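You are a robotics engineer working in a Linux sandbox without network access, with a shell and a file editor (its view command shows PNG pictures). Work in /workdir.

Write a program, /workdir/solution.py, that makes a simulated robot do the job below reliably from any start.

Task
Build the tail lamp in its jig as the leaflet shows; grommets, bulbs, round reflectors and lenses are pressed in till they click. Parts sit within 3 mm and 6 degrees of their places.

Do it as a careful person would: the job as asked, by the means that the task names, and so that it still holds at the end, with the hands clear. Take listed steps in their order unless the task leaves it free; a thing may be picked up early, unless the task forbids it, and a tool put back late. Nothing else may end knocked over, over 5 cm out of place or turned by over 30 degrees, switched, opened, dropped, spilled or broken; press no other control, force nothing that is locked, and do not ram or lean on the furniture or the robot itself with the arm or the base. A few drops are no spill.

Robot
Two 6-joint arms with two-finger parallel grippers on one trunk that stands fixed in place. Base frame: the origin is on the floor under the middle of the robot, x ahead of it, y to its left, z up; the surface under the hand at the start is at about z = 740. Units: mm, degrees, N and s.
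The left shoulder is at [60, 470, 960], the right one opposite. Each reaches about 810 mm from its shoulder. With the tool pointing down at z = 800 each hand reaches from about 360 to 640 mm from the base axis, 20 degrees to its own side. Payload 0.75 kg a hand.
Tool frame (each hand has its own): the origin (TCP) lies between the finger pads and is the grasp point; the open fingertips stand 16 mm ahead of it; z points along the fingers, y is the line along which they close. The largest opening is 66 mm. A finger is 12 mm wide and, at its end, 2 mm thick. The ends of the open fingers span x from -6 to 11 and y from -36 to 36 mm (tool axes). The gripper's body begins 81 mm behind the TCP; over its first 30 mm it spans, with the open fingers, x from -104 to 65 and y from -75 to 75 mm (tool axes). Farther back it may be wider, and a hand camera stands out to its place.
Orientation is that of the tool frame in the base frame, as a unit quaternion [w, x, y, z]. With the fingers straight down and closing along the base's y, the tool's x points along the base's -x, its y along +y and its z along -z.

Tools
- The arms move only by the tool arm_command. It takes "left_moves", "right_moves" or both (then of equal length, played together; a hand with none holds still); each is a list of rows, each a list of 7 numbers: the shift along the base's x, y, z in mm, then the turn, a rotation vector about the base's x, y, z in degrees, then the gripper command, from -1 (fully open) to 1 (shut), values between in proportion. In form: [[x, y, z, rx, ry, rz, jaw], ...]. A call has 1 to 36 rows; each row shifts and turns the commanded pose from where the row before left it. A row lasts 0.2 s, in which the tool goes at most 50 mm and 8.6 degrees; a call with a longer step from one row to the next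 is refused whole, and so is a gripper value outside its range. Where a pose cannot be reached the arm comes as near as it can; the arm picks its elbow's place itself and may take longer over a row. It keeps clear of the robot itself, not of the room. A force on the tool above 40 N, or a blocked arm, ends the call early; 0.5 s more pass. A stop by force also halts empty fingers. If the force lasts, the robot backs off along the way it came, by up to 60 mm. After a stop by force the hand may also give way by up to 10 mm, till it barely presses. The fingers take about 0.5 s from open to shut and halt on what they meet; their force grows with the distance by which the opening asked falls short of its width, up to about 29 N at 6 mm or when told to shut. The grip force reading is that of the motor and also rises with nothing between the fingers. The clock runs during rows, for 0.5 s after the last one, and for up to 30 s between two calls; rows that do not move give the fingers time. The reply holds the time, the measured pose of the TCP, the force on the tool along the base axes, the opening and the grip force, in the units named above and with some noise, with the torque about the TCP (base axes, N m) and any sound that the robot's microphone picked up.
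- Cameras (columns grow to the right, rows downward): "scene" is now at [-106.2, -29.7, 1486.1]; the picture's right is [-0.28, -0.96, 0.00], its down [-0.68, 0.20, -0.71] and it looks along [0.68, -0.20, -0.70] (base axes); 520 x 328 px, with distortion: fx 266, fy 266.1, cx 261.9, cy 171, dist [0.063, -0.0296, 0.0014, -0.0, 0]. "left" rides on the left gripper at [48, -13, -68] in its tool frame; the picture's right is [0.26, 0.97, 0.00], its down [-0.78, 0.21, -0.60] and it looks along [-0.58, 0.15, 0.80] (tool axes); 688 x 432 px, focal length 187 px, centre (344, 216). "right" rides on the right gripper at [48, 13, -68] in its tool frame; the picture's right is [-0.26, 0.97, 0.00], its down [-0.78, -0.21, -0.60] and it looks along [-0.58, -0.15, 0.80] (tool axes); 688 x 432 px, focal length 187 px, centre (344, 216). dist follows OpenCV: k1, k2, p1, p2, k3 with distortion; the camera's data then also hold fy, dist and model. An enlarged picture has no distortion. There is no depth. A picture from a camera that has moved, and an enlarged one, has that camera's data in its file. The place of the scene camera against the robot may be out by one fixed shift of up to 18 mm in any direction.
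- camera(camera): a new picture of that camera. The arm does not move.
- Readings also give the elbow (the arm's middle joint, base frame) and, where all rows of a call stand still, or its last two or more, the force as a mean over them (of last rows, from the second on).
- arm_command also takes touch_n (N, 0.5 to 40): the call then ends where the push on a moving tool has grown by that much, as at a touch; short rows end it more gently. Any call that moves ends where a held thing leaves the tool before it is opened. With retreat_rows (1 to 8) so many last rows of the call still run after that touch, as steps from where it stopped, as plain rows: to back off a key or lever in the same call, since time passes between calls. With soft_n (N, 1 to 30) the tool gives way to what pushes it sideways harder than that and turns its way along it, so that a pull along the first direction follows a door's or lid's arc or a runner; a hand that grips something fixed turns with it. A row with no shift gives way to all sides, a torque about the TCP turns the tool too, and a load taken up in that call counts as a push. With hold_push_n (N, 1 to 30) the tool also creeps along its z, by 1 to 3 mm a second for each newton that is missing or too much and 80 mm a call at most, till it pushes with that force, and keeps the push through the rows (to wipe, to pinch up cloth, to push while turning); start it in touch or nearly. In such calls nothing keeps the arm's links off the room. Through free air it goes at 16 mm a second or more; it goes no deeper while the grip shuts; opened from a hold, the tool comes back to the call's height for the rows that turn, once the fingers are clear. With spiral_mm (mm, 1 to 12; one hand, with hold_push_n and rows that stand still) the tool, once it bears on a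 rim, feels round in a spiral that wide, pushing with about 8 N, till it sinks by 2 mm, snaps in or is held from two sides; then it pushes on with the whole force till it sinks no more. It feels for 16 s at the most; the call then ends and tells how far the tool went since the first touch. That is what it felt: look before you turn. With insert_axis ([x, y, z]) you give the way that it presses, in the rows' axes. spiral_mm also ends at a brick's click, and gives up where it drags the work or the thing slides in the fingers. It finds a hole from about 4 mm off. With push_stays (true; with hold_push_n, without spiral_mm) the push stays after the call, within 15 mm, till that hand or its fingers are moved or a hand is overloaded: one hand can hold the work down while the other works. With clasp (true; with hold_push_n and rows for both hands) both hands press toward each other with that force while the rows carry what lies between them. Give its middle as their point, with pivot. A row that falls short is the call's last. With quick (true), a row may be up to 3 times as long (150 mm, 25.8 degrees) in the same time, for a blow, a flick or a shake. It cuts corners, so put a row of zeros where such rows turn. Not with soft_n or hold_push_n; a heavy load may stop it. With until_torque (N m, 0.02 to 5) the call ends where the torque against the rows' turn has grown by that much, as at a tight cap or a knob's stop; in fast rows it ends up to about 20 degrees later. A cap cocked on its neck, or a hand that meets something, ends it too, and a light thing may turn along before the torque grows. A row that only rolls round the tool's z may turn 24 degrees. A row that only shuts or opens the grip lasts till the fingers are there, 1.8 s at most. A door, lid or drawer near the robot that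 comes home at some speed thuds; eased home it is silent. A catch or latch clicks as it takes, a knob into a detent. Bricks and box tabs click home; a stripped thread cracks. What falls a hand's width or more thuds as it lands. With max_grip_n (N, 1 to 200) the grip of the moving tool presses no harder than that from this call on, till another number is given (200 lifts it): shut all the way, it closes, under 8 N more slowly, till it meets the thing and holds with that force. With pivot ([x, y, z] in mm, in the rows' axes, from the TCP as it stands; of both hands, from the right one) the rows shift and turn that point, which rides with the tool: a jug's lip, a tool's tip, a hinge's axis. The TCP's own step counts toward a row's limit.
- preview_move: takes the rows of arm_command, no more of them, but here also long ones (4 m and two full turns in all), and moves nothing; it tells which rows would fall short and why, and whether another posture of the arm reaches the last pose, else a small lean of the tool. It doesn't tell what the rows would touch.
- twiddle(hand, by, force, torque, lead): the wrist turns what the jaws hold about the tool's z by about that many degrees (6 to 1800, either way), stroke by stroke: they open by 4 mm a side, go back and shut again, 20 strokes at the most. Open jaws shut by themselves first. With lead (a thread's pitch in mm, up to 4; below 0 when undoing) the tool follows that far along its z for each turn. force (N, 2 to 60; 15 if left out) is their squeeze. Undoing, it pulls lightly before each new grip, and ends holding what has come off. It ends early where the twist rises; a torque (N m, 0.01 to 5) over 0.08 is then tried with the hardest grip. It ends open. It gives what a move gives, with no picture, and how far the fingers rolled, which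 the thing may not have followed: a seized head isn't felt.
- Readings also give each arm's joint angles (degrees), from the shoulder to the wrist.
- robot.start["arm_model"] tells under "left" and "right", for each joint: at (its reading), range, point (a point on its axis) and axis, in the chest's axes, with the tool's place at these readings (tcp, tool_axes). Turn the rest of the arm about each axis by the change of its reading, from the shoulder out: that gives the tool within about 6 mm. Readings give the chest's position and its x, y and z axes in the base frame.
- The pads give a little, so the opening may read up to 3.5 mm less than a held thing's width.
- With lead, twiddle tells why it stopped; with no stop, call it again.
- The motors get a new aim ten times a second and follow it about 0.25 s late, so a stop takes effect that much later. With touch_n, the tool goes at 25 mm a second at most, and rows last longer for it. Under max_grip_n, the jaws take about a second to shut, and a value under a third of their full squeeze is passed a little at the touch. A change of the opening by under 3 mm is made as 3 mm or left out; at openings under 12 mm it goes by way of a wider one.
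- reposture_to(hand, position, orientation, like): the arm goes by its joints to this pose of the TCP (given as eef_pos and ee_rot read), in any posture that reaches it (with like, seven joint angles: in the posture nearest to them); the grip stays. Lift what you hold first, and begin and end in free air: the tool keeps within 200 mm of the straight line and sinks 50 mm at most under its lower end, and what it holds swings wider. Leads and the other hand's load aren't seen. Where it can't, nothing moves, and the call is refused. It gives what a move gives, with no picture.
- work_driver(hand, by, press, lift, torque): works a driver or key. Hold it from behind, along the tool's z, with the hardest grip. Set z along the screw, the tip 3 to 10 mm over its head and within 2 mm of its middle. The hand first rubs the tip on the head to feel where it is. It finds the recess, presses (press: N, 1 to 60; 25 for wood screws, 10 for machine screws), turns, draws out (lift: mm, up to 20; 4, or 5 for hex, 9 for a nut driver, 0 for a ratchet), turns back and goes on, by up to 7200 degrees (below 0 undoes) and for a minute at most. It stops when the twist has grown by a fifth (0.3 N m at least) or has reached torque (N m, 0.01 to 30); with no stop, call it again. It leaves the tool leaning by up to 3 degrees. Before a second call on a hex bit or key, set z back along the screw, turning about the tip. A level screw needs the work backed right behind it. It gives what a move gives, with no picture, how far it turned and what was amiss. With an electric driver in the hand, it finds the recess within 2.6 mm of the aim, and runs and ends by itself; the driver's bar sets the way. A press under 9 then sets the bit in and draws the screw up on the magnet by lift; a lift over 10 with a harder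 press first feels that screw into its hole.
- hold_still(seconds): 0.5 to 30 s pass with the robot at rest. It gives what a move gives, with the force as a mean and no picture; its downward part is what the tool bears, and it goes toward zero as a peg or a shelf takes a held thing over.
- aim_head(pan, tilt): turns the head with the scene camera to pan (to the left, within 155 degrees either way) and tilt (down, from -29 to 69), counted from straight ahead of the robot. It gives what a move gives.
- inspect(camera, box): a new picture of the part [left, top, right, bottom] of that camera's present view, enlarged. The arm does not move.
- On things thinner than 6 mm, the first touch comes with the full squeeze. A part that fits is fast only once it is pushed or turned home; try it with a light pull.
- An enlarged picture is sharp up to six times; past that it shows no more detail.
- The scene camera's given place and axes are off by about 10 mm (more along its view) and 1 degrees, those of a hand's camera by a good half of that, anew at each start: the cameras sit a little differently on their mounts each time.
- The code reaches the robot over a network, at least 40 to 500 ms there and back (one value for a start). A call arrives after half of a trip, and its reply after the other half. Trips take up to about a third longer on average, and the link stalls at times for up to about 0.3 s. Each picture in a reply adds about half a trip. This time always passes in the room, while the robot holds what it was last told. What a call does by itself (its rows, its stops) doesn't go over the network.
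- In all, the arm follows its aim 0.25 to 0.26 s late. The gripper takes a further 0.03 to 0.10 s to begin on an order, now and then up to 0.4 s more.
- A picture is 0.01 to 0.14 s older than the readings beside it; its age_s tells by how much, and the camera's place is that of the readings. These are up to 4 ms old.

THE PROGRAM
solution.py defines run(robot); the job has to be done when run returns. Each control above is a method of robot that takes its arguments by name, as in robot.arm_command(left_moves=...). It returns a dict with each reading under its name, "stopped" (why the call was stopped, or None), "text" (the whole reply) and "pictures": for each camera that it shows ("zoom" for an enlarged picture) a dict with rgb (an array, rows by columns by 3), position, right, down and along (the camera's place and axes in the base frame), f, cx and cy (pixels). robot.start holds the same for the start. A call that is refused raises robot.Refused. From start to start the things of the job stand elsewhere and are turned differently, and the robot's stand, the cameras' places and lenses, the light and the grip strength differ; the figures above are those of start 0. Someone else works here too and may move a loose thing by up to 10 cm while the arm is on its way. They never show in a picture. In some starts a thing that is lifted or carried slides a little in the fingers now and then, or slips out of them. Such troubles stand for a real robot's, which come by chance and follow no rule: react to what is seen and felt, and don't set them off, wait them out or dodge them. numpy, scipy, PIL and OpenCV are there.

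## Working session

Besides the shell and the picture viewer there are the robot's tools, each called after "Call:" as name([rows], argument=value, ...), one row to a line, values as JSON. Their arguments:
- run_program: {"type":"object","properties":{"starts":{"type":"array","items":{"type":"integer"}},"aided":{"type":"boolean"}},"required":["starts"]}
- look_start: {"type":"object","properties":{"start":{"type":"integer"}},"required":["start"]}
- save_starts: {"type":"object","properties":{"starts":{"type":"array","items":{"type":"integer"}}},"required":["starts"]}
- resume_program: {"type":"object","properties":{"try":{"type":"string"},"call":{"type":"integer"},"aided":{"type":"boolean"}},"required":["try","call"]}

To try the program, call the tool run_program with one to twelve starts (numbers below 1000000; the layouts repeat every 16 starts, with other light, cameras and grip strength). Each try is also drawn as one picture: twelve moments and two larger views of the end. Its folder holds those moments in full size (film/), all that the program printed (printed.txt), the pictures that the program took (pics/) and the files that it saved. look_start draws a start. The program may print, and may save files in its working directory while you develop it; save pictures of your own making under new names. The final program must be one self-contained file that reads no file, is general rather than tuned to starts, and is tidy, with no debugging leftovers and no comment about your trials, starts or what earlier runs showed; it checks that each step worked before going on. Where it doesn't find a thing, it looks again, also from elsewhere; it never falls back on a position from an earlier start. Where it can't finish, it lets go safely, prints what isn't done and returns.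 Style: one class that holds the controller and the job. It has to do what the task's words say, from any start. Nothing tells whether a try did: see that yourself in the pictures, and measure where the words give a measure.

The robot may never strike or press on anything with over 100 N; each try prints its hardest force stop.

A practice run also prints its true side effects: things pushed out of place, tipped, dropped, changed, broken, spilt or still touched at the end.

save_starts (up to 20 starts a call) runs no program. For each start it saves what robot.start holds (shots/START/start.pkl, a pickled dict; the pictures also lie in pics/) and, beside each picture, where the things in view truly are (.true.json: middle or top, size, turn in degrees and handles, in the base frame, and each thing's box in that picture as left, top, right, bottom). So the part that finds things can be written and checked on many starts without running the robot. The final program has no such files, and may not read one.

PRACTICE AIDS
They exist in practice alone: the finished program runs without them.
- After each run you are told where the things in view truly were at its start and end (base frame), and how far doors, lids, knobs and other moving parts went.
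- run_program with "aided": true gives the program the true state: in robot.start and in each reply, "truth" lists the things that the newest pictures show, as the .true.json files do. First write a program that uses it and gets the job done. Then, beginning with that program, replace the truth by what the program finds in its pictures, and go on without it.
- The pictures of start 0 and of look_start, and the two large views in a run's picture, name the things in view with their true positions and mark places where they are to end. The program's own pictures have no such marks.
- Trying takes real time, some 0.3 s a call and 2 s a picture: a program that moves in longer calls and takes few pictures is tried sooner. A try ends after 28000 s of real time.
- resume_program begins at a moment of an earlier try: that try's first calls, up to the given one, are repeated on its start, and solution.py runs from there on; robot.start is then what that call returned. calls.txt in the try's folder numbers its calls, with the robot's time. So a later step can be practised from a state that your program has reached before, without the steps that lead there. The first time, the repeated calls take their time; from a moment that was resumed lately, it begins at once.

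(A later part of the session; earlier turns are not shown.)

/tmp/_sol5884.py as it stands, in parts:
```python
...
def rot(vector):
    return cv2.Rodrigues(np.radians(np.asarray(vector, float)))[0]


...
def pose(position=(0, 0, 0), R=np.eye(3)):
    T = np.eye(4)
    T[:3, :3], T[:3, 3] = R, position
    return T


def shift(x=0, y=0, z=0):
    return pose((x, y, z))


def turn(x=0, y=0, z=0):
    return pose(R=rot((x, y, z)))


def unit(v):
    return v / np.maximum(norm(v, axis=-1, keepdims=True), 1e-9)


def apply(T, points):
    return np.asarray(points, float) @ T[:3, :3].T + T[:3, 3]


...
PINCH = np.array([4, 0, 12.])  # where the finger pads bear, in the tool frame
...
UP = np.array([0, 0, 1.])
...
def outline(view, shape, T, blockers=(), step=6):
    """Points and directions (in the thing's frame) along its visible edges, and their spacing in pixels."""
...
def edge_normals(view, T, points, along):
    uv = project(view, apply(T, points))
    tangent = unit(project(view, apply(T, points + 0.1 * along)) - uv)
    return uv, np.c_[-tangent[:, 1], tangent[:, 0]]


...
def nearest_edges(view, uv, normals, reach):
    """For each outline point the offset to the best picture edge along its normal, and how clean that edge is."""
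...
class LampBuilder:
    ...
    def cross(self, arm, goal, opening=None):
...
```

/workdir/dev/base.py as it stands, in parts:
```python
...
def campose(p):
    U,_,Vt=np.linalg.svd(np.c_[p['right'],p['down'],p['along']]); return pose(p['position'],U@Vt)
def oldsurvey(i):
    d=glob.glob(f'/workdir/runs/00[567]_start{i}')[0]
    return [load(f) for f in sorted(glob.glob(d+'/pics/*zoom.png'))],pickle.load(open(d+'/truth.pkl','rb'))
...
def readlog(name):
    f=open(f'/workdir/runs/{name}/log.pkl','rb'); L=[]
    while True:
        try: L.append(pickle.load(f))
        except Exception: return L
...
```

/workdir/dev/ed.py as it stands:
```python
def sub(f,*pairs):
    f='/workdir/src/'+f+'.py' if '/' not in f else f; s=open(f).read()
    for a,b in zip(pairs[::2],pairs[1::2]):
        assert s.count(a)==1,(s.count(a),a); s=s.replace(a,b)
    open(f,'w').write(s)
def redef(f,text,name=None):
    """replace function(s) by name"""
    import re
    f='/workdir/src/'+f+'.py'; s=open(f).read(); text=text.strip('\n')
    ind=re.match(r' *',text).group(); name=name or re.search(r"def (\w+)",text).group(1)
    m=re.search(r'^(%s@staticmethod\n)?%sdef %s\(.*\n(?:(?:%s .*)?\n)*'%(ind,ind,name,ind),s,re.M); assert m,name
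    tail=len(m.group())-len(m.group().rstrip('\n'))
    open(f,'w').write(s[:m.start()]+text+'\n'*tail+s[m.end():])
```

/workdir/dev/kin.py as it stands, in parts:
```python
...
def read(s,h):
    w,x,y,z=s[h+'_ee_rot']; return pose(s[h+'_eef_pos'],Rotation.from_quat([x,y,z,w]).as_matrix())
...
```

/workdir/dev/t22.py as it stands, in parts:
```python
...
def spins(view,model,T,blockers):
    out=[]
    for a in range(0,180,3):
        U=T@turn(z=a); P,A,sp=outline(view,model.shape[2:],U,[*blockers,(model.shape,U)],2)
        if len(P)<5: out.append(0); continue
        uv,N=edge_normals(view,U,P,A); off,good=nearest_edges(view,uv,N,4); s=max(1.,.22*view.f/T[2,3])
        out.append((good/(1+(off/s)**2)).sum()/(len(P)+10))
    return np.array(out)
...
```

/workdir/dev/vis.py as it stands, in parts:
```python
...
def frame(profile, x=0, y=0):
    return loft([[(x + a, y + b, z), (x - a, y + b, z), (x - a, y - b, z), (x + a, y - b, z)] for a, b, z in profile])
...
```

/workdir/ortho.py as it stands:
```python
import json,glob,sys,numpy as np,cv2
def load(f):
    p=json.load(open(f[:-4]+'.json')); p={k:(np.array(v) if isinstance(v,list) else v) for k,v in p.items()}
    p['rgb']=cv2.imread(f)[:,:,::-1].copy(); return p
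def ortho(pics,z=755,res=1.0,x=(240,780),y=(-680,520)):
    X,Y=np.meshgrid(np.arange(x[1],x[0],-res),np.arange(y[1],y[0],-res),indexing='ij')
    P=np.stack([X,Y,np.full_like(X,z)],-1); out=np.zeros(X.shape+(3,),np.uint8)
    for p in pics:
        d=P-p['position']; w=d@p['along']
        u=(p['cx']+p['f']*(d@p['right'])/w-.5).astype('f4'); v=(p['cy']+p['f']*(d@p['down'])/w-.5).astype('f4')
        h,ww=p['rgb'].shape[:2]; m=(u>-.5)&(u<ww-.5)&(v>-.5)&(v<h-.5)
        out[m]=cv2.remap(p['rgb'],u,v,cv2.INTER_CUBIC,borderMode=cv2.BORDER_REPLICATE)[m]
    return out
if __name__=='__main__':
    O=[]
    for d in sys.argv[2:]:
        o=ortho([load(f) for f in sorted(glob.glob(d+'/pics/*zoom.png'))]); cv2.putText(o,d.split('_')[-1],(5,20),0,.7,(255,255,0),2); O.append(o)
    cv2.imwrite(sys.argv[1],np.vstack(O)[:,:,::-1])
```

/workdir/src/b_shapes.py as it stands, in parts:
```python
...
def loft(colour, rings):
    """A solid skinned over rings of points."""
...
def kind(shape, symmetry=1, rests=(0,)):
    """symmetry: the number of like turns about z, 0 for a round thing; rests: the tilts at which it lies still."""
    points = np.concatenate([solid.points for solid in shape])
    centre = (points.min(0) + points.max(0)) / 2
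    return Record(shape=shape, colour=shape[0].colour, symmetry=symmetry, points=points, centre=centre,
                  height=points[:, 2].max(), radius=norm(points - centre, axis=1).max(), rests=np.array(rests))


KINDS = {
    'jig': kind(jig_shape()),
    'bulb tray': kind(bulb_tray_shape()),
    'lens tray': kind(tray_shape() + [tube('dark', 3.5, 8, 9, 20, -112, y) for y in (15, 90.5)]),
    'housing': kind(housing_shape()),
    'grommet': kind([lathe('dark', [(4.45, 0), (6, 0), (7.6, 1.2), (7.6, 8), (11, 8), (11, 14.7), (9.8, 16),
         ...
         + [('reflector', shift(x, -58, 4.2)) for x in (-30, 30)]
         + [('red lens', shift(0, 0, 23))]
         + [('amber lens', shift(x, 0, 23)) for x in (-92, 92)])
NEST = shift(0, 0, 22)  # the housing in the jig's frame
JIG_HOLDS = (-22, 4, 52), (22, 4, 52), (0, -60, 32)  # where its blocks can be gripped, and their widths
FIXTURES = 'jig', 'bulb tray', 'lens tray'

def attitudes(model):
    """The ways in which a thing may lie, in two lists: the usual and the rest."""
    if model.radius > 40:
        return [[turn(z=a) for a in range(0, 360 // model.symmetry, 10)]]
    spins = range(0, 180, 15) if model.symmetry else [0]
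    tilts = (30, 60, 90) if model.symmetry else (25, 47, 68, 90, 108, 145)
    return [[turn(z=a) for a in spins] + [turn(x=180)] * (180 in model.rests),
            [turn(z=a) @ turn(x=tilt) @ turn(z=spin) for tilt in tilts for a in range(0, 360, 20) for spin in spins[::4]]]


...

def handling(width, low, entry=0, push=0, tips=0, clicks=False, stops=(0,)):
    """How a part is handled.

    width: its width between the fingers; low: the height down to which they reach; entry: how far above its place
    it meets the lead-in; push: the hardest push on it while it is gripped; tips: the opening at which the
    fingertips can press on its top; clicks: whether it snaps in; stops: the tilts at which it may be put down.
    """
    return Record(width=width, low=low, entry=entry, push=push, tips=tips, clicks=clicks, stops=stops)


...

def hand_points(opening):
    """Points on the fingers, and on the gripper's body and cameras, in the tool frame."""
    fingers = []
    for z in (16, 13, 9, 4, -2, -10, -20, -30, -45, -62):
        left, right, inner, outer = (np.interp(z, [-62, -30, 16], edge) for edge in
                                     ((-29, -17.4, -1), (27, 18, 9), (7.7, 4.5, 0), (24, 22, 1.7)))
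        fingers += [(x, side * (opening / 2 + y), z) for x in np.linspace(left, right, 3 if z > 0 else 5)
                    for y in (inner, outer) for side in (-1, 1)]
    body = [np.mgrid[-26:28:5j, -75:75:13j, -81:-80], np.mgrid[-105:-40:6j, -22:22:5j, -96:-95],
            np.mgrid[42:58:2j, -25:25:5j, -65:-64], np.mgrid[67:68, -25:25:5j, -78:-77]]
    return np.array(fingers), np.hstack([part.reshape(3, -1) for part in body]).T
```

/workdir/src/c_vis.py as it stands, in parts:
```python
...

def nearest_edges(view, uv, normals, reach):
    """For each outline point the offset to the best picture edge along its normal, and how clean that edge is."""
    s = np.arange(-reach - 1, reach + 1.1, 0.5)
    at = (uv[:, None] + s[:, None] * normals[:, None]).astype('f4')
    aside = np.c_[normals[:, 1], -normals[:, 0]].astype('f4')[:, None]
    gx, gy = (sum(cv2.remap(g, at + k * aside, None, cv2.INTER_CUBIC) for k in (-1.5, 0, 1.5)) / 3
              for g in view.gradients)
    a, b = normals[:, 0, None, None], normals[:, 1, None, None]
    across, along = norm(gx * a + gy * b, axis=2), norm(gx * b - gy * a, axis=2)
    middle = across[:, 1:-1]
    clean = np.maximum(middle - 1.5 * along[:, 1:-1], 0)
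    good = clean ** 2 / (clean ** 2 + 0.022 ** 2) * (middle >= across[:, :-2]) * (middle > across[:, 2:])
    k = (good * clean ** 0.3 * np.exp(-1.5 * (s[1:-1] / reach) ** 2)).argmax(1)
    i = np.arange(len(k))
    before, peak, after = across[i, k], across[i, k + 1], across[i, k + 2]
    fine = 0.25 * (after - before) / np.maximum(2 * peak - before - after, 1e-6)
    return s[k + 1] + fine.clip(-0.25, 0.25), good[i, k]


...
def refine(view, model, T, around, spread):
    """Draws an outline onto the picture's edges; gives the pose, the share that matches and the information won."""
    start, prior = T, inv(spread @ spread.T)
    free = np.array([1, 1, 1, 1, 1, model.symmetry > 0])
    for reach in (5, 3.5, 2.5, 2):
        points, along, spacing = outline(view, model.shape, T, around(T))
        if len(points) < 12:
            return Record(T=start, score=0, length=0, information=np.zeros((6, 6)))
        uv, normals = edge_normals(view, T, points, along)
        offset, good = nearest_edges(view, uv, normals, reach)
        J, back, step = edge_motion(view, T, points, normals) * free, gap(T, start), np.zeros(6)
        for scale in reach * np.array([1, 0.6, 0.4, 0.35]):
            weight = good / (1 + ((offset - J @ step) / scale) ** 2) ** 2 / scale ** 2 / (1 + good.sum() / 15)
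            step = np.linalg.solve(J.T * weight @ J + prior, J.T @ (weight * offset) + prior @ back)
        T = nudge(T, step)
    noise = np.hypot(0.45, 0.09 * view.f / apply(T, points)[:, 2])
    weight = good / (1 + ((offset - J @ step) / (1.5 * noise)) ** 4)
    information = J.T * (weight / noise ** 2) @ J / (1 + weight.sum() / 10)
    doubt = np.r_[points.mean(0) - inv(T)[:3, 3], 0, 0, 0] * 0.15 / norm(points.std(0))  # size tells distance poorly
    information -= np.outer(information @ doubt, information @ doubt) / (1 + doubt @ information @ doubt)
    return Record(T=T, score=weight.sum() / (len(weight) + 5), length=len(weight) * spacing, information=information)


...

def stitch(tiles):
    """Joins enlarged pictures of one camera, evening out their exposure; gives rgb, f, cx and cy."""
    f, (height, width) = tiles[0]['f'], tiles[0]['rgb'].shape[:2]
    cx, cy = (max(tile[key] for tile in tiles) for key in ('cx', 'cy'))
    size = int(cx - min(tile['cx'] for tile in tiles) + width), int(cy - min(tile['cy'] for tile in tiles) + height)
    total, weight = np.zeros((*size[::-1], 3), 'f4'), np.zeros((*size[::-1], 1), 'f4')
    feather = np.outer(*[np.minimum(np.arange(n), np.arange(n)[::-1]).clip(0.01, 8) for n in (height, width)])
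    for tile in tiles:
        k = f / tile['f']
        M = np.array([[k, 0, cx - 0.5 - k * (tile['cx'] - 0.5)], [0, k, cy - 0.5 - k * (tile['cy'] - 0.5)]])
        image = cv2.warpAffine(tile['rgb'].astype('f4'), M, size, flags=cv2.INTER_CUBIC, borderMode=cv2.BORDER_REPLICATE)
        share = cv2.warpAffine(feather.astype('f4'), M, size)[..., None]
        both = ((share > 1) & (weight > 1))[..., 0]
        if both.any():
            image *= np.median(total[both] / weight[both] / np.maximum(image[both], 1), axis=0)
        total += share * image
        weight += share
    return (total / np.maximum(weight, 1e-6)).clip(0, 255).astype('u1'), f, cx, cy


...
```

View /tmp/m.png

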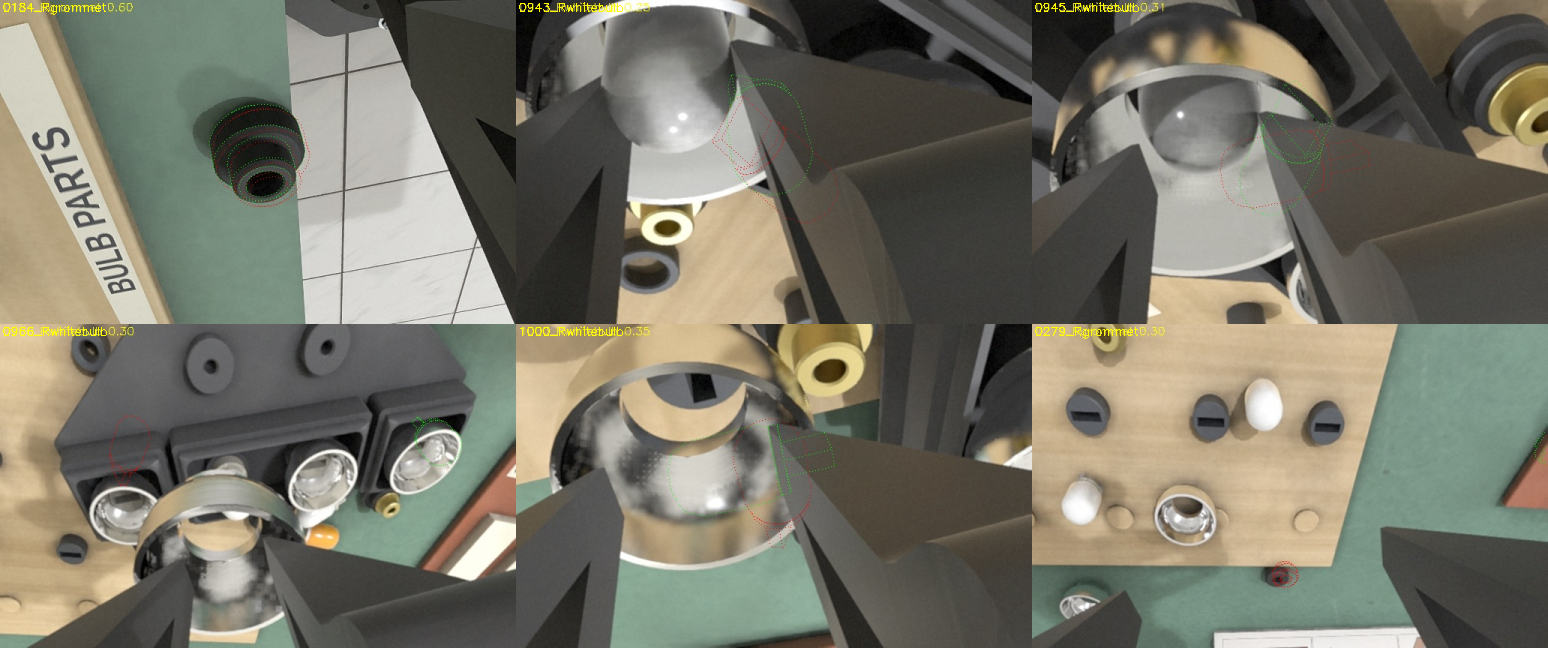

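```bash
cd /workdir && cp -r src /tmp/src_023 && cat > /tmp/e.py <<'E'
exec(open('dev/ed.py').read())
import re
# ---------- shapes
s=open('src/b_shapes.py').read()
a=s.index('def handling('); b=s.index('def hand_points(')
s=s[:a]+'''def handling(holds, low, entry=0, push=0, tips=0, clicks=False, stops=(0,)):
    """How a part is handled.

    holds: its width between the fingers, or for each place where it can be gripped x, y, azimuth and width;
    low: the height down to which the fingers reach; entry: how far above its place it meets the lead-in; push: the
    hardest push on it while it is gripped; tips: the opening at which the fingertips can press on its top;
    clicks: whether it snaps in; stops: the tilts at which it may be put down.
    """
    holds = [(0, 0, 0, holds)] if np.isscalar(holds) else holds
    return Record(holds=holds, low=low, entry=entry, push=push, tips=tips, clicks=clicks, stops=stops)


JIG_HOLDS = [(x, y, a, width) for x, y, width in ((-22, 4, 52), (22, 4, 52), (0, -60, 32)) for a in (0, 180)]
HOUSING_HOLDS = [(0, 0, a, 56) for a in (0, 180)] + [(x, -4, a, 16.7) for x in (-60.5, 60.5) for a in (90, 270)]
BULB_HOLDS = [(0, 0, a, 20) for a in range(0, 180, 10)]
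HANDLING = {
    'jig': handling(JIG_HOLDS, 12.5),
    'housing': handling(HOUSING_HOLDS, 14, entry=10, push=10),
    'grommet': handling(22, 10, entry=6.5, push=8, tips=13, clicks=True, stops=(0, 65, 90)),
    'collar': handling(13, 18.5, entry=14, push=14, tips=7, stops=(0, 71, 107)),
    'bowl': handling(42, 18.5, entry=8, push=10, stops=(0, 66)),
    'white bulb': handling(BULB_HOLDS, 26, entry=11, push=22, tips=4, clicks=True, stops=(0, 90)),
    'amber bulb': handling(BULB_HOLDS, 26, entry=11, push=22, tips=4, clicks=True, stops=(0, 90)),
    'reflector': handling(38, 10, entry=8, push=22, tips=13, clicks=True, stops=(25, 90)),
    'red lens': handling([(x, 0, 0, 56) for x in (0, -25, 25)], 20, entry=7, push=10, tips=24, clicks=True),
    'amber lens': handling([(x, 0, 0, 56) for x in (0, -14, 14)] + [(0, 0, 90, 58)], 20, entry=7, push=10, tips=24,
                           clicks=True),
}


def likenesses(model):
    """The turns that leave a thing looking the same."""
    return np.array([turn(z=a) for a in range(0, 360, 360 // (model.symmetry or 36))])


def grasps(name):
    """Tool poses in a part's frame: at each of its holds, and tilted about the line on which the fingers close."""
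    model, how, options = KINDS[name], HANDLING[name], []
    for x, y, azimuth, width in how.holds:
        for tilt in np.arange(-60, 61, 7.5) if model.radius > 40 else np.arange(-180, 180, 7.5):
            ahead = abs(rot([0, tilt, 0])[2]) @ (5, 0, 4)  # how far the fingertips reach beyond the pads' middle
            height = (min(how.low + ahead, model.height - 1) if abs(tilt) < 70 else
                      min(how.low + 3, model.height - 2 - ahead) if abs(tilt) > 120 else how.low + 3)
            T = shift(x, y, height) @ turn(z=azimuth) @ turn(y=180 - tilt) @ pose(-PINCH)
            options.append((T, width, tilt, 2 * abs(x) / model.radius))
    poses, widths, tilts, levers = map(np.array, zip(*options))
    return Record(poses=likenesses(model)[:, None] @ poses, widths=widths, tilts=tilts, levers=levers)


def squashed(model, across, width):
    """A rubber ring that is squeezed to that width along a direction in its frame."""
    ring, across = model.shape[0], unit(across * (1, 1, 0))
    give, along = 1 - min(width / np.ptp(ring.points[:, 0]), 1), np.cross(across, UP)
    stretch = np.eye(3) - give * np.outer(across, across) + 0.15 * give * np.outer(along, along)
    return kind([loft(ring.colour, ring.points.reshape(-1, 32, 3) @ stretch)], 0, model.rests)


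'''+s[b:]
open('src/b_shapes.py','w').write(s)
sub('b_shapes',"JIG_HOLDS = (-22, 4, 52), (22, 4, 52), (0, -60, 32)  # where its blocks can be gripped, and their widths\n",
 "SLOTS = [shift(30, y, 10.7) @ turn(z=90) for y in (-108, -36, 36, 108)]  # a bulb in each holder of its tray\n",
 "spins = range(0, 180, 15) if model.symmetry else [0]","spins = (0, 60, 120) if model.symmetry else [0]","for spin in spins[::4]]]","for spin in spins]]",
 "[('red lens', shift(0, 0, 23))]","[('red lens', shift(0, 0, 22))]","[('amber lens', shift(x, 0, 23))","[('amber lens', shift(x, 0, 22))")
# ---------- vision
sub('c_vis',"def nearest_edges(view, uv, normals, reach):","def nearest_edges(view, uv, normals, reach, faint=0.022):","0.022 ** 2","faint ** 2",
 "free = np.array([1, 1, 1, 1, 1, model.symmetry > 0])","free = np.array([1, 1, 1, 1, 1, model.radius > 40])",
 "def stitch(tiles):",'''def spin_votes(view, model, T, blockers):
    """How well a bulb's flat base matches the picture at each spin, in steps of three degrees."""
    votes, tolerance = np.zeros(60), max(1, 0.22 * view.f / T[2, 3])
    for k in range(60):
        U = T @ turn(z=3 * k)
        points, along, _ = outline(view, model.shape[-1:], U, [*blockers, (model.shape, U)], 2)
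        if len(points):
            offset, good = nearest_edges(view, *edge_normals(view, U, points, along), 4, 0.012)
            votes[k] = (good / (1 + (offset / tolerance) ** 2)).sum() / (len(points) + 15)
    return 2 * votes + np.roll(votes, 1) + np.roll(votes, -1)


def stitch(tiles):''')
E
python3 /tmp/e.py; cat > /tmp/a.py <<'E'
exec(open('dev/base.py').read())
for i in range(16):
    t,_=oldsurvey(i); E=inv(campose(t[0])); f=lambda p:(lambda c:c[:2]/c[2])(apply(E,p)); print(i,f([790,-300,770]),f([225,0,740]),f([300,600,740]),f([300,-660,740]))
# lens height: held/loose observations
for run in ['023_start2']:
    L=readlog(run)
E
python3 /tmp/a.py; grep -h -E 'lens est-true|lens sc' runs/019_start10/dbg.txt runs/018_start10/dbg.txt | cut -c1-90 | head -20
```

```text
0 [ 0.27 -0.25] [0.   0.24] [-0.72  0.15] [0.79 0.15]
1 [ 0.27 -0.25] [-0.    0.24] [-0.72  0.15] [0.79 0.15]
2 [ 0.27 -0.25] [-0.    0.24] [-0.72  0.16] [0.79 0.15]
3 [ 0.27 -0.25] [-0.    0.24] [-0.72  0.15] [0.79 0.15]
4 [ 0.27 -0.25] [0.   0.24] [-0.72  0.15] [0.79 0.15]
5 [ 0.27 -0.25] [0.   0.24] [-0.72  0.15] [0.8  0.15]
6 [ 0.27 -0.25] [-0.    0.24] [-0.72  0.15] [0.79 0.15]
7 [ 0.27 -0.25] [-0.    0.24] [-0.72  0.15] [0.79 0.15]
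8 [ 0.27 -0.25] [0.   0.24] [-0.72  0.15] [0.79 0.15]
9 [ 0.27 -0.25] [-0.    0.24] [-0.72  0.15] [0.79 0.15]
10 [ 0.27 -0.25] [0.   0.24] [-0.72  0.15] [0.8  0.15]
11 [ 0.27 -0.25] [0.   0.24] [-0.72  0.15] [0.79 0.15]
12 [ 0.27 -0.25] [0.   0.24] [-0.72  0.15] [0.8  0.15]
13 [ 0.27 -0.25] [0.   0.24] [-0.72  0.15] [0.79 0.15]
14 [ 0.27 -0.25] [-0.    0.24] [-0.72  0.16] [0.79 0.15]
15 [ 0.27 -0.25] [-0.    0.24] [-0.72  0.15] [0.79 0.15]
  see 300 amber lens sc 0.81 innov [ 0.6 -0.2 -1.  -1.  -0.1 -0.4] sd [2.2 0.5 2.5 0.7 1.7
amber lens est-true [ 1.9  2.7 -1.8] yaw 10.9/-170.0 tilt 1.6/0
  see 302 amber lens sc 0.83 innov [-0.4  0.6  0.2 -0.3 -1.  -0.2] sd [1.1 1.  0.9 0.4 0.6
  see 310 amber lens sc 0.74 innov [ 0.6  0.5  1.9  1.1 -2.2  0.3] sd [1.6 2.1 0.9 3.1 2.9
  see 314 amber lens sc 0.73 innov [-0.1 -0.1  0.2 -0.3  0.  -0. ] sd [0.9 0.3 0.4 0.7 2. 
  see 325 amber lens sc 0.72 innov [ 1.3  0.6  1.   1.6 -2.8 -0.3] sd [0.9 0.3 0.4 0.6 2. 
  see 329 amber lens sc 0.93 innov [-0.1 -0.4  0.3 -0.7  0.4 -0.4] sd [1.6 1.6 2.  4.  4. 
amber lens est-true [ 1.9  2.9 -1.8] yaw -0.1/180.0 tilt 0.3/0
  see 331 red lens sc 0.72 innov [ 0.6  2.   1.3 -1.3 -0.7  0.6] sd [1.2 1.6 1.8 1.2 0.8 0
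red lens est-true [ 1.3  2.5 -1.2] yaw 91.9/-89.0 tilt 1.3/0
  see 333 red lens sc 0.80 innov [-3.3 -1.4 -0.9 -0.6 -0.1 -0.3] sd [1.2 1.2 1.  0.6 0.4 0
  see 342 red lens sc 0.65 innov [ 2.8 -1.2  2.3  1.4 -0.1  0.2] sd [1.6 2.1 0.9 3.1 2.8 3
  see 345 red lens sc 0.63 innov [ 1.5  0.4  0.3 -0.8 -0.1 -0.3] sd [0.9 0.4 0.4 0.9 2.  0
  see 356 red lens sc 0.68 innov [-1.2  0.  -0.3 -1.5  4.  -1.2] sd [0.9 0.3 0.4 0.8 2.  0
  see 360 red lens sc 0.91 innov [-1.  -0.7  0.5 -1.8  1.1 -0.3] sd [1.7 1.7 2.1 4.1 4.  3
red lens est-true [ 1.9  3.2 -1.2] yaw 179.7/0.0 tilt 0.6/0
```

```bash
cd /workdir && wc -l src/* dev/*.py && cat mk.sh && cat src/a_geo.py src/b_shapes.py
```

```text
   143 src/a_geo.py
   233 src/b_shapes.py
   281 src/c_vis.py
   406 src/d_class.py
   117 src/e_move.py
   142 src/f_plan.py
   400 src/g_job.py
    43 dev/base.py
    13 dev/c1.py
    18 dev/c10.py
    20 dev/c2.py
    16 dev/c3.py
    25 dev/c4.py
    13 dev/c5.py
    16 dev/c6.py
    31 dev/c7.py
    29 dev/c8.py
    26 dev/c9.py
     9 dev/calls.py
    18 dev/collect.py
    13 dev/e1.py
    24 dev/e2.py
    16 dev/e3.py
    22 dev/e4.py
    18 dev/e5.py
    13 dev/ed.py
    40 dev/fitlib.py
     2 dev/full.py
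    95 dev/harness.py
    65 dev/kin.py
    12 dev/lg.py
    70 dev/lib.py
    11 dev/maps.py
    22 dev/replay.py
     5 dev/t1.py
    40 dev/t10.py
     6 dev/t11.py
     6 dev/t12.py
    34 dev/t13.py
    12 dev/t14.py
    11 dev/t15.py
    13 dev/t16.py
    18 dev/t17.py
     7 dev/t18.py
    15 dev/t19.py
    14 dev/t2.py
    10 dev/t20.py
    14 dev/t21.py
    23 dev/t22.py
    22 dev/t3.py
    17 dev/t4.py
    16 dev/t5.py
    20 dev/t6.py
     7 dev/t7.py
    14 dev/t8.py
    11 dev/t9.py
   192 dev/vis.py
    17 dev/x1.py
     7 dev/x2.py
    27 dev/x3.py
     4 dev/x4.py
    11 dev/x5.py
    12 dev/x6.py
  3027 total
#!/bin/bash
cd /workdir; if [ -n "$1" ]; then cat src/*.py dev/harness.py "$@" > solution.py; else cat src/*.py > solution.py; fi; python3 -m py_compile solution.py; wc -l solution.py
"""Builds the tail lamp in its jig.

Things are found by colour in the head camera's view and located by fitting their outlines. One Kalman filter
holds their poses together with the errors of the arms and cameras. A planner picks the hand, the grasp and any
regrasp; every grasp and every fit is checked by feel and by sight. Units are mm, degrees, N and s.
"""
from contextlib import suppress
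from types import SimpleNamespace as Record

import cv2
import numpy as np
from numpy.linalg import inv, norm
from scipy.spatial.transform import Rotation

# ---------------------------------------------------------------- geometry


def rot(vector):
    return cv2.Rodrigues(np.radians(np.asarray(vector, float)))[0]


def rotvec(R):
    return Rotation.from_matrix(R[..., :3, :3]).as_rotvec(degrees=True)


def pose(position=(0, 0, 0), R=np.eye(3)):
    T = np.eye(4)
    T[:3, :3], T[:3, 3] = R, position
    return T


def shift(x=0, y=0, z=0):
    return pose((x, y, z))


def turn(x=0, y=0, z=0):
    return pose(R=rot((x, y, z)))


def unit(v):
    return v / np.maximum(norm(v, axis=-1, keepdims=True), 1e-9)


def apply(T, points):
    return np.asarray(points, float) @ T[:3, :3].T + T[:3, 3]


def nudge(T, step):
    return T @ pose(step[:3], rot(step[3:]))


def gap(A, B):
    """The step that nudges pose A onto pose B."""
    D = inv(A) @ B
    return np.r_[D[:3, 3], rotvec(D)]


def adjoint(T):
    """Turns a small step in the axes of T into the same step in the outer axes."""
    A = np.zeros((6, 6))
    A[:3, :3] = A[3:, 3:] = T[:3, :3]
    A[:3, 3:] = np.radians(np.cross(T[:3, 3], T[:3, :3].T).T)
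    return A


def lean(T):
    return np.degrees(np.arccos(np.clip(T[..., 2, 2], -1, 1)))


def bearing(v):
    return np.degrees(np.arctan2(v[..., 1], v[..., 0]))


# ---------------------------------------------------------------- the robot

HANDS = 'left', 'right'
SHOULDER = {'left': np.array([60, 470, 960.]), 'right': np.array([60, -470, 960.])}
MOUNT = {'left': pose([48, -13, -68], rot([-31.16, -23.92, 72.4])),
         'right': pose([48, 13, -68], rot([-25.7, -33.45, 100.85]))}
JOINT_AXES = 2, 1, 1, 2, 1, 2
LINKS = (0, 0, 0), (60, 0, 300), (0, 0, 300), (0, 0, 0), (0, 0, 0), (0, 0, 199.8)
STIFFNESS = np.array([0.75, 4.63, 3.96, 0.18, 0.65, 0.18])  # N m per degree
PINCH = np.array([4, 0, 12.])  # where the finger pads bear, in the tool frame
HULL = np.array([(x, side * y, z) for x, y, z in ((-26, 75, -81), (28, 75, -81), (67, 25, -78), (-105, 22, -96))
                 for side in (-1, 1)] + [(0, 0, -200)])  # the corners of the hand, and the wrist
HULL_ROOM = np.array([15] * 8 + [65])
BENCH = 740
UP = np.array([0, 0, 1.])


def chain(hand, joints):
    """The tool pose, and the step of the tool (in its own axes) for one degree of each joint."""
    T, screws = pose(SHOULDER[hand]), []
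    for axis, angle, link in zip(JOINT_AXES, joints, LINKS):
        screws.append(adjoint(T)[:, 3 + axis])
        T = T @ turn(*np.eye(3)[axis] * angle) @ pose(link)
    return T, adjoint(inv(T)) @ np.transpose(screws)


def forward(hand, joints):
    T = pose(SHOULDER[hand])
    for axis, angle, link in zip(JOINT_AXES, joints, LINKS):
        T = T @ turn(*np.eye(3)[axis] * angle) @ pose(link)
    return T


def inverse(hand, T):
    """Joint angles for one or many tool poses; out of reach the elbow comes out straight."""
    wrist = T[..., :3, 3] - LINKS[5][2] * T[..., :3, 2] - SHOULDER[hand]
    upper, fore, span = norm(LINKS[1]), LINKS[2][2], norm(wrist, axis=-1)
    crook = np.arctan2(LINKS[1][0], LINKS[1][2])
    waist = np.arctan2(wrist[..., 1], wrist[..., 0])
    elbow = np.arccos(np.clip((span ** 2 - upper ** 2 - fore ** 2) / (2 * upper * fore), -1, 1)) + crook
    shoulder = (np.arccos(wrist[..., 2] / span) - crook
                - np.arccos(np.clip((span ** 2 + upper ** 2 - fore ** 2) / (2 * upper * span), -1, 1)))
    M = Rotation.from_euler('ZY', np.stack([waist, shoulder + elbow], -1)).inv().as_matrix() @ T[..., :3, :3]
    return np.degrees(np.stack([waist, shoulder, elbow, np.arctan2(M[..., 1, 2], M[..., 0, 2]),
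                                np.arccos(M[..., 2, 2].clip(-1, 1)), np.arctan2(M[..., 2, 1], -M[..., 2, 0])], -1))


def strain(hand, T, wall):
    """How awkward tool poses are for an arm: about 0 when easy, infinite beyond its range, the trunk or the wall."""
    q = inverse(hand, T)
    room = np.concatenate([np.minimum(q - [-120, -60, 33, -125, 14, -165], [120, 65, 165, 125, 118, 165] - q),
                           leeway(T, wall)], -1)
    cost = (np.maximum(1 - room / [1, 5, 25, 80, 20, 30, 15, 25], 0) ** 2).sum(-1)
    return np.where((room > 0).all(-1), cost, np.inf)


def leeway(T, wall):
    """How much nearer the hand and wrist may come to the robot's trunk and to the wall on its right."""
    P = HULL @ np.swapaxes(T[..., :3, :3], -1, -2) + T[..., None, :3, 3]
    trunk = (P[..., 0] + (P[..., 2] - 900).clip(0)).min(-1) - 183
    return np.stack([trunk, (P[..., 1] - HULL_ROOM).min(-1) - wall], -1)


def torques(hand, joints, force, point=PINCH):
    """Joint torques (N m) that put a force (base axes) on a point of the tool."""
    T, J = chain(hand, joints)
    f = np.asarray(force, float) @ T[:3, :3]
    return (np.degrees(f @ J[:3]) + np.cross(point, f) @ J[3:]) / 1000


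# ---------------------------------------------------------------- shapes


def loft(colour, rings):
    """A solid skinned over rings of points."""
    V = np.asarray(rings, float)
    W = np.roll(V, -1, 1)
    quads = np.stack([V[:-1], W[:-1], W[1:], V[1:]], 2).reshape(-1, 4, 3)
    areas = np.cross(quads[:, 2] - quads[:, 0], quads[:, 3] - quads[:, 1]) / 2
    normals = unit(areas)
    face = np.arange(len(quads)).reshape(len(V) - 1, -1)
    first = 0 if np.allclose(V[0], V[-1]) else 1
    ends = np.concatenate([np.stack([V, W], 2)[first:-1].reshape(-1, 2, 3),
                           np.stack([V[:-1], V[1:]], 2).reshape(-1, 2, 3)])
    sides = np.concatenate([np.stack([face, np.roll(face, 1, 0)], 2)[first:].reshape(-1, 2),
                            np.stack([face, np.roll(face, 1, 1)], 2).reshape(-1, 2)])
    centre = (V.min((0, 1)) + V.max((0, 1))) / 2
    return Record(colour=colour, points=V.reshape(-1, 3), quads=quads, areas=areas, normals=normals, ends=ends,
                  sides=sides, sharp=(normals[sides[:, 0]] * normals[sides[:, 1]]).sum(1) < 0.8,
                  centre=centre, radius=norm(V - centre, axis=2).max())


def lathe(colour, profile, x=0, y=0, facets=32):
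    a = np.arange(facets) * 2 * np.pi / facets
    circle = np.c_[np.cos(a), np.sin(a), 0 * a] * (1 + 3.3 / facets ** 2)
    return loft(colour, [circle * r + (x, y, z) for r, z in profile])


def tube(colour, inner, outer, low, high, x=0, y=0):
    return lathe(colour, [(inner, low), (outer, low), (outer, high), (inner, high), (inner, low)], x, y, 24)


def plate(colour, outline, low, high):
    edge = np.asarray(outline, float)
    hub = edge * 0 + edge.mean(0)
    return loft(colour, [np.c_[ring, np.full(len(edge), z)]
                         for ring, z in ((hub, low), (edge, low), (edge, high), (hub, high))])


def block(colour, a, b, low, high, x=0, y=0):
    return plate(colour, [(x + a, y + b), (x - a, y + b), (x - a, y - b), (x + a, y - b)], low, high)


def rounded(colour, profile, x=0):
    """A solid of rounded rectangles, each given as half length, half width, corner radius and height."""
    a = np.radians([k * 90 + t for k in range(4) for t in (0, 30, 60, 90)])
    sx, sy = np.repeat([1, -1, -1, 1], 4), np.repeat([1, 1, -1, -1], 4)
    return loft(colour, [np.c_[x + sx * (long - r) + r * np.cos(a), sy * (wide - r) + r * np.sin(a), np.full(16, z)]
                         for long, wide, r, z in profile])


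def finger_shape(opening):
    rings = np.array([[(27, 24, -62), (-29, 24, -62), (-29, 7.7, -62), (27, 7.7, -62)],
                      [(18.04, 21.94, -30), (-17.4, 21.94, -30), (-17.4, 4.51, -30), (18.04, 4.51, -30)],
                      [(8.93, 1.66, 16), (-1.03, 1.66, 15.6), (-1.03, -0.07, 15.6), (8.93, -0.07, 16)],
                      [(4, 0.8, 15.8)] * 4]) + (0, opening / 2, 0)
    return [loft('dark', (rings[rows] * (1, side, 1))[:, ::side])
            for rows in (slice(1, 4), slice(0, 2)) for side in (1, -1)]


def jig_shape():
    pin = [(0, 10), (3.9, 10), (3.9, 26), (1.6, 32), (0, 32)]
    return ([block('brown', 137.5, 80.6, 2, 10, 0, -11), block('white', 118, 26.2, 10, 22, 0, 4),
             block('white', 50, 16.1, 10, 22, 0, -60)]
            + [tube('white', 8.5, 14, 10, 21.7, x, 48) for x in (-92, 0, 92)]
            + [lathe(None, pin, side * x, y, 12)
               for side in (-1, 1) for x, y in ((46, 38.4), (128.4, 5), (93.9, -59.6))])


def housing_shape():
    solids = [plate('dark', [(124, 34), (-124, 34), (-124, -30), (-58, -82), (58, -82), (124, -30)], 0, 4)]
    ear = (7.7, 0.4), (14, 0.4), (14, 5.4), (13.5, 6), (8.7, 6), (7.7, 5), (7.7, 0.4)
    solids += [lathe('dark', ear, x, 48, 24) for x in (-92, 0, 92)]
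    solids += [tube('dark', 3, 12, 4, 12.2, x, -58) for x in (-30, 30)]
    for x in (-92, -27, 27, 92):
        solids += [tube('dark', 0, 14, 4, 14, x), lathe(None, [(0, 14), (11, 14), (11, 21.2), (10.2, 22), (0, 22)], x),
                   block(None, 8.2, 2.7, 22, 22.01, x)]
    wall = (5.9, 5.7, 4), (0, 3, 4), (0, 3, 23), (3.3, 1, 23), (3.3, 1, 28), (4.3, 1, 30), (5.9, 5.7, 30), (5.9, 5.7, 4)
    return solids + [rounded('dark', [(half - inset, 28.05 - inset, r, z) for inset, r, z in wall], x)
                     for x, half in ((-92, 29.05), (0, 58.05), (92, 29.05))]


def lens_shape(colour, half):
    top = [(half - 2 + 2 * np.cos(a), 26 + 2 * np.cos(a), 2, 33.6 + 2.4 * np.sin(a)) for a in np.radians([0, 30, 60, 90])]
    return [rounded(colour, [(0, 0, 0, 0), (half, 28, 2, 0), *top, (0, 0, 0, 36)])]


def bulb_shape(colour):
    glass = (0, 14), (8.9, 14), (10, 17.7), (10, 34.9), (8, 39.7), (6, 41), (3, 42), (0, 42)
    return [lathe(colour, glass), tube(None, 0, 8.9, 11.7, 14), block(None, 8, 2.1, 0, 11.7)]


def tray_shape():
    return [block('wood', 154.2, 139.6, 0, 9), block('white', 5.3, 60, 9, 9.1, -145.5)]


def bulb_tray_shape():
    solids = tray_shape()
    for y in (-108, -36, 36, 108):
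        solids += [tube('wood', 0, 9.6, 9, 12.5, 104, y), tube('dark', 0, 10.8, 9, 21.2, 30, y),
                   block(None, 2.3, 8, 21.2, 21.21, 30, y)]
    for y in (-80, 0, 80):
        solids += [tube('dark', 8, 12, 9, 16, -39, y), tube('dark', 4.5, 8.7, 9, 23, -106.5, y)]
    return solids


def kind(shape, symmetry=1, rests=(0,)):
    """symmetry: the number of like turns about z, 0 for a round thing; rests: the tilts at which it lies still."""
    points = np.concatenate([solid.points for solid in shape])
    centre = (points.min(0) + points.max(0)) / 2
    return Record(shape=shape, colour=shape[0].colour, symmetry=symmetry, points=points, centre=centre,
                  height=points[:, 2].max(), radius=norm(points - centre, axis=1).max(), rests=np.array(rests))


KINDS = {
    'jig': kind(jig_shape()),
    'bulb tray': kind(bulb_tray_shape()),
    'lens tray': kind(tray_shape() + [tube('dark', 3.5, 8, 9, 20, -112, y) for y in (15, 90.5)]),
    'housing': kind(housing_shape()),
    'grommet': kind([lathe('dark', [(4.45, 0), (6, 0), (7.6, 1.2), (7.6, 8), (11, 8), (11, 14.7), (9.8, 16),
                                    (5.25, 16), (4.45, 15.2), (4.45, 0)])], 0, (0, 65, 90, 180)),
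    'collar': kind([lathe('brass', [(3, 0), (3.2, 0), (4.25, 1.1), (4.25, 14), (9, 14), (9, 16), (6.5, 16),
                                    (6.5, 23.2), (6, 24), (3, 24), (3, 0)])], 0, (0, 71, 107, 180)),
    'bowl': kind([lathe('chrome', [(11.4, 0), (14, 0), (14, 7), (18.85, 11), (20.9, 16), (21, 20), (21, 26), (19.4, 26),
                                   (19.4, 16.5), (17.5, 12), (11.4, 5.4), (11.4, 0)], facets=40)], 0, (0, 66, 180)),
    'white bulb': kind(bulb_shape('white'), 2, (0, 90)),
    'amber bulb': kind(bulb_shape('amber'), 2, (0, 90)),
    'reflector': kind([lathe('red', [(0, 8), (19, 8), (19, 17), (18, 18), (0, 18)], facets=40),
                       lathe('dark', [(0, 0), (1.7, 0), (2.9, 2.5), (2.9, 8), (0, 8)], facets=16)], 0, (0, 25, 90, 180)),
    'red lens': kind(lens_shape('red', 58), 2),
    'amber lens': kind(lens_shape('amber', 29), 2),
}


# The steps of the leaflet after the housing: each part with its place in the housing's frame.
SEATS = ([('grommet', shift(x, 48, -1)) for x in (-92, 0, 92)]
         + [('collar', shift(x, 48, 1)) for x in (-92, 0, 92)]
         + [('bowl', shift(x, 0, 14)) for x in (-92, -27, 27, 92)]
         + [('white bulb', shift(x, 0, 11)) for x in (-27, 27)]
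         + [('amber bulb', shift(x, 0, 11)) for x in (-92, 92)]
         + [('reflector', shift(x, -58, 4.2)) for x in (-30, 30)]
         + [('red lens', shift(0, 0, 22))]
         + [('amber lens', shift(x, 0, 22)) for x in (-92, 92)])
NEST = shift(0, 0, 22)  # the housing in the jig's frame
SLOTS = [shift(30, y, 10.7) @ turn(z=90) for y in (-108, -36, 36, 108)]  # a bulb in each holder of its tray
FIXTURES = 'jig', 'bulb tray', 'lens tray'


def attitudes(model):
    """The ways in which a thing may lie, in two lists: the usual and the rest."""
    if model.radius > 40:
        return [[turn(z=a) for a in range(0, 360 // model.symmetry, 10)]]
    spins = (0, 60, 120) if model.symmetry else [0]
    tilts = (30, 60, 90) if model.symmetry else (25, 47, 68, 90, 108, 145)
    return [[turn(z=a) for a in spins] + [turn(x=180)] * (180 in model.rests),
            [turn(z=a) @ turn(x=tilt) @ turn(z=spin) for tilt in tilts for a in range(0, 360, 20) for spin in spins]]


def likelihood(model, W):
    """A bonus for standing upright, and a penalty for a tilt at which the thing could not lie by itself."""
    return 0.05 * (lean(W) < 8) - 0.012 * np.clip(abs(lean(W) - model.rests).min() - 5, 0, 15)


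def handling(holds, low, entry=0, push=0, tips=0, clicks=False, stops=(0,)):
    """How a part is handled.

    holds: its width between the fingers, or for each place where it can be gripped x, y, azimuth and width;
    low: the height down to which the fingers reach; entry: how far above its place it meets the lead-in; push: the
    hardest push on it while it is gripped; tips: the opening at which the fingertips can press on its top;
    clicks: whether it snaps in; stops: the tilts at which it may be put down.
    """
    holds = [(0, 0, 0, holds)] if np.isscalar(holds) else holds
    return Record(holds=holds, low=low, entry=entry, push=push, tips=tips, clicks=clicks, stops=stops)


JIG_HOLDS = [(x, y, a, width) for x, y, width in ((-22, 4, 52), (22, 4, 52), (0, -60, 32)) for a in (0, 180)]
HOUSING_HOLDS = [(0, 0, a, 56) for a in (0, 180)] + [(x, -4, a, 16.7) for x in (-60.5, 60.5) for a in (90, 270)]
BULB_HOLDS = [(0, 0, a, 20) for a in range(0, 180, 10)]
HANDLING = {
    'jig': handling(JIG_HOLDS, 12.5),
    'housing': handling(HOUSING_HOLDS, 14, entry=10, push=10),
    'grommet': handling(22, 10, entry=6.5, push=8, tips=13, clicks=True, stops=(0, 65, 90)),
    'collar': handling(13, 18.5, entry=14, push=14, tips=7, stops=(0, 71, 107)),
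    'bowl': handling(42, 18.5, entry=8, push=10, stops=(0, 66)),
    'white bulb': handling(BULB_HOLDS, 26, entry=11, push=22, tips=4, clicks=True, stops=(0, 90)),
    'amber bulb': handling(BULB_HOLDS, 26, entry=11, push=22, tips=4, clicks=True, stops=(0, 90)),
    'reflector': handling(38, 10, entry=8, push=22, tips=13, clicks=True, stops=(25, 90)),
    'red lens': handling([(x, 0, 0, 56) for x in (0, -25, 25)], 20, entry=7, push=10, tips=24, clicks=True),
    'amber lens': handling([(x, 0, 0, 56) for x in (0, -14, 14)] + [(0, 0, 90, 58)], 20, entry=7, push=10, tips=24,
                           clicks=True),
}


def likenesses(model):
    """The turns that leave a thing looking the same."""
    return np.array([turn(z=a) for a in range(0, 360, 360 // (model.symmetry or 36))])


def grasps(name):
    """Tool poses in a part's frame: at each of its holds, and tilted about the line on which the fingers close."""
    model, how, options = KINDS[name], HANDLING[name], []
    for x, y, azimuth, width in how.holds:
        for tilt in np.arange(-60, 61, 7.5) if model.radius > 40 else np.arange(-180, 180, 7.5):
            ahead = abs(rot([0, tilt, 0])[2]) @ (5, 0, 4)  # how far the fingertips reach beyond the pads' middle
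            height = (min(how.low + ahead, model.height - 1) if abs(tilt) < 70 else
                      min(how.low + 3, model.height - 2 - ahead) if abs(tilt) > 120 else how.low + 3)
            T = shift(x, y, height) @ turn(z=azimuth) @ turn(y=180 - tilt) @ pose(-PINCH)
            options.append((T, width, tilt, 2 * abs(x) / model.radius))
    poses, widths, tilts, levers = map(np.array, zip(*options))
    return Record(poses=likenesses(model)[:, None] @ poses, widths=widths, tilts=tilts, levers=levers)


def squashed(model, across, width):
    """A rubber ring that is squeezed to that width along a direction in its frame."""
    ring, across = model.shape[0], unit(across * (1, 1, 0))
    give, along = 1 - min(width / np.ptp(ring.points[:, 0]), 1), np.cross(across, UP)
    stretch = np.eye(3) - give * np.outer(across, across) + 0.15 * give * np.outer(along, along)
    return kind([loft(ring.colour, ring.points.reshape(-1, 32, 3) @ stretch)], 0, model.rests)


def hand_points(opening):
    """Points on the fingers, and on the gripper's body and cameras, in the tool frame."""
    fingers = []
    for z in (16, 13, 9, 4, -2, -10, -20, -30, -45, -62):
        left, right, inner, outer = (np.interp(z, [-62, -30, 16], edge) for edge in
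                                     ((-29, -17.4, -1), (27, 18, 9), (7.7, 4.5, 0), (24, 22, 1.7)))
        fingers += [(x, side * (opening / 2 + y), z) for x in np.linspace(left, right, 3 if z > 0 else 5)
                    for y in (inner, outer) for side in (-1, 1)]
    body = [np.mgrid[-26:28:5j, -75:75:13j, -81:-80], np.mgrid[-105:-40:6j, -22:22:5j, -96:-95],
            np.mgrid[42:58:2j, -25:25:5j, -65:-64], np.mgrid[67:68, -25:25:5j, -78:-77]]
    return np.array(fingers), np.hstack([part.reshape(3, -1) for part in body]).T
```

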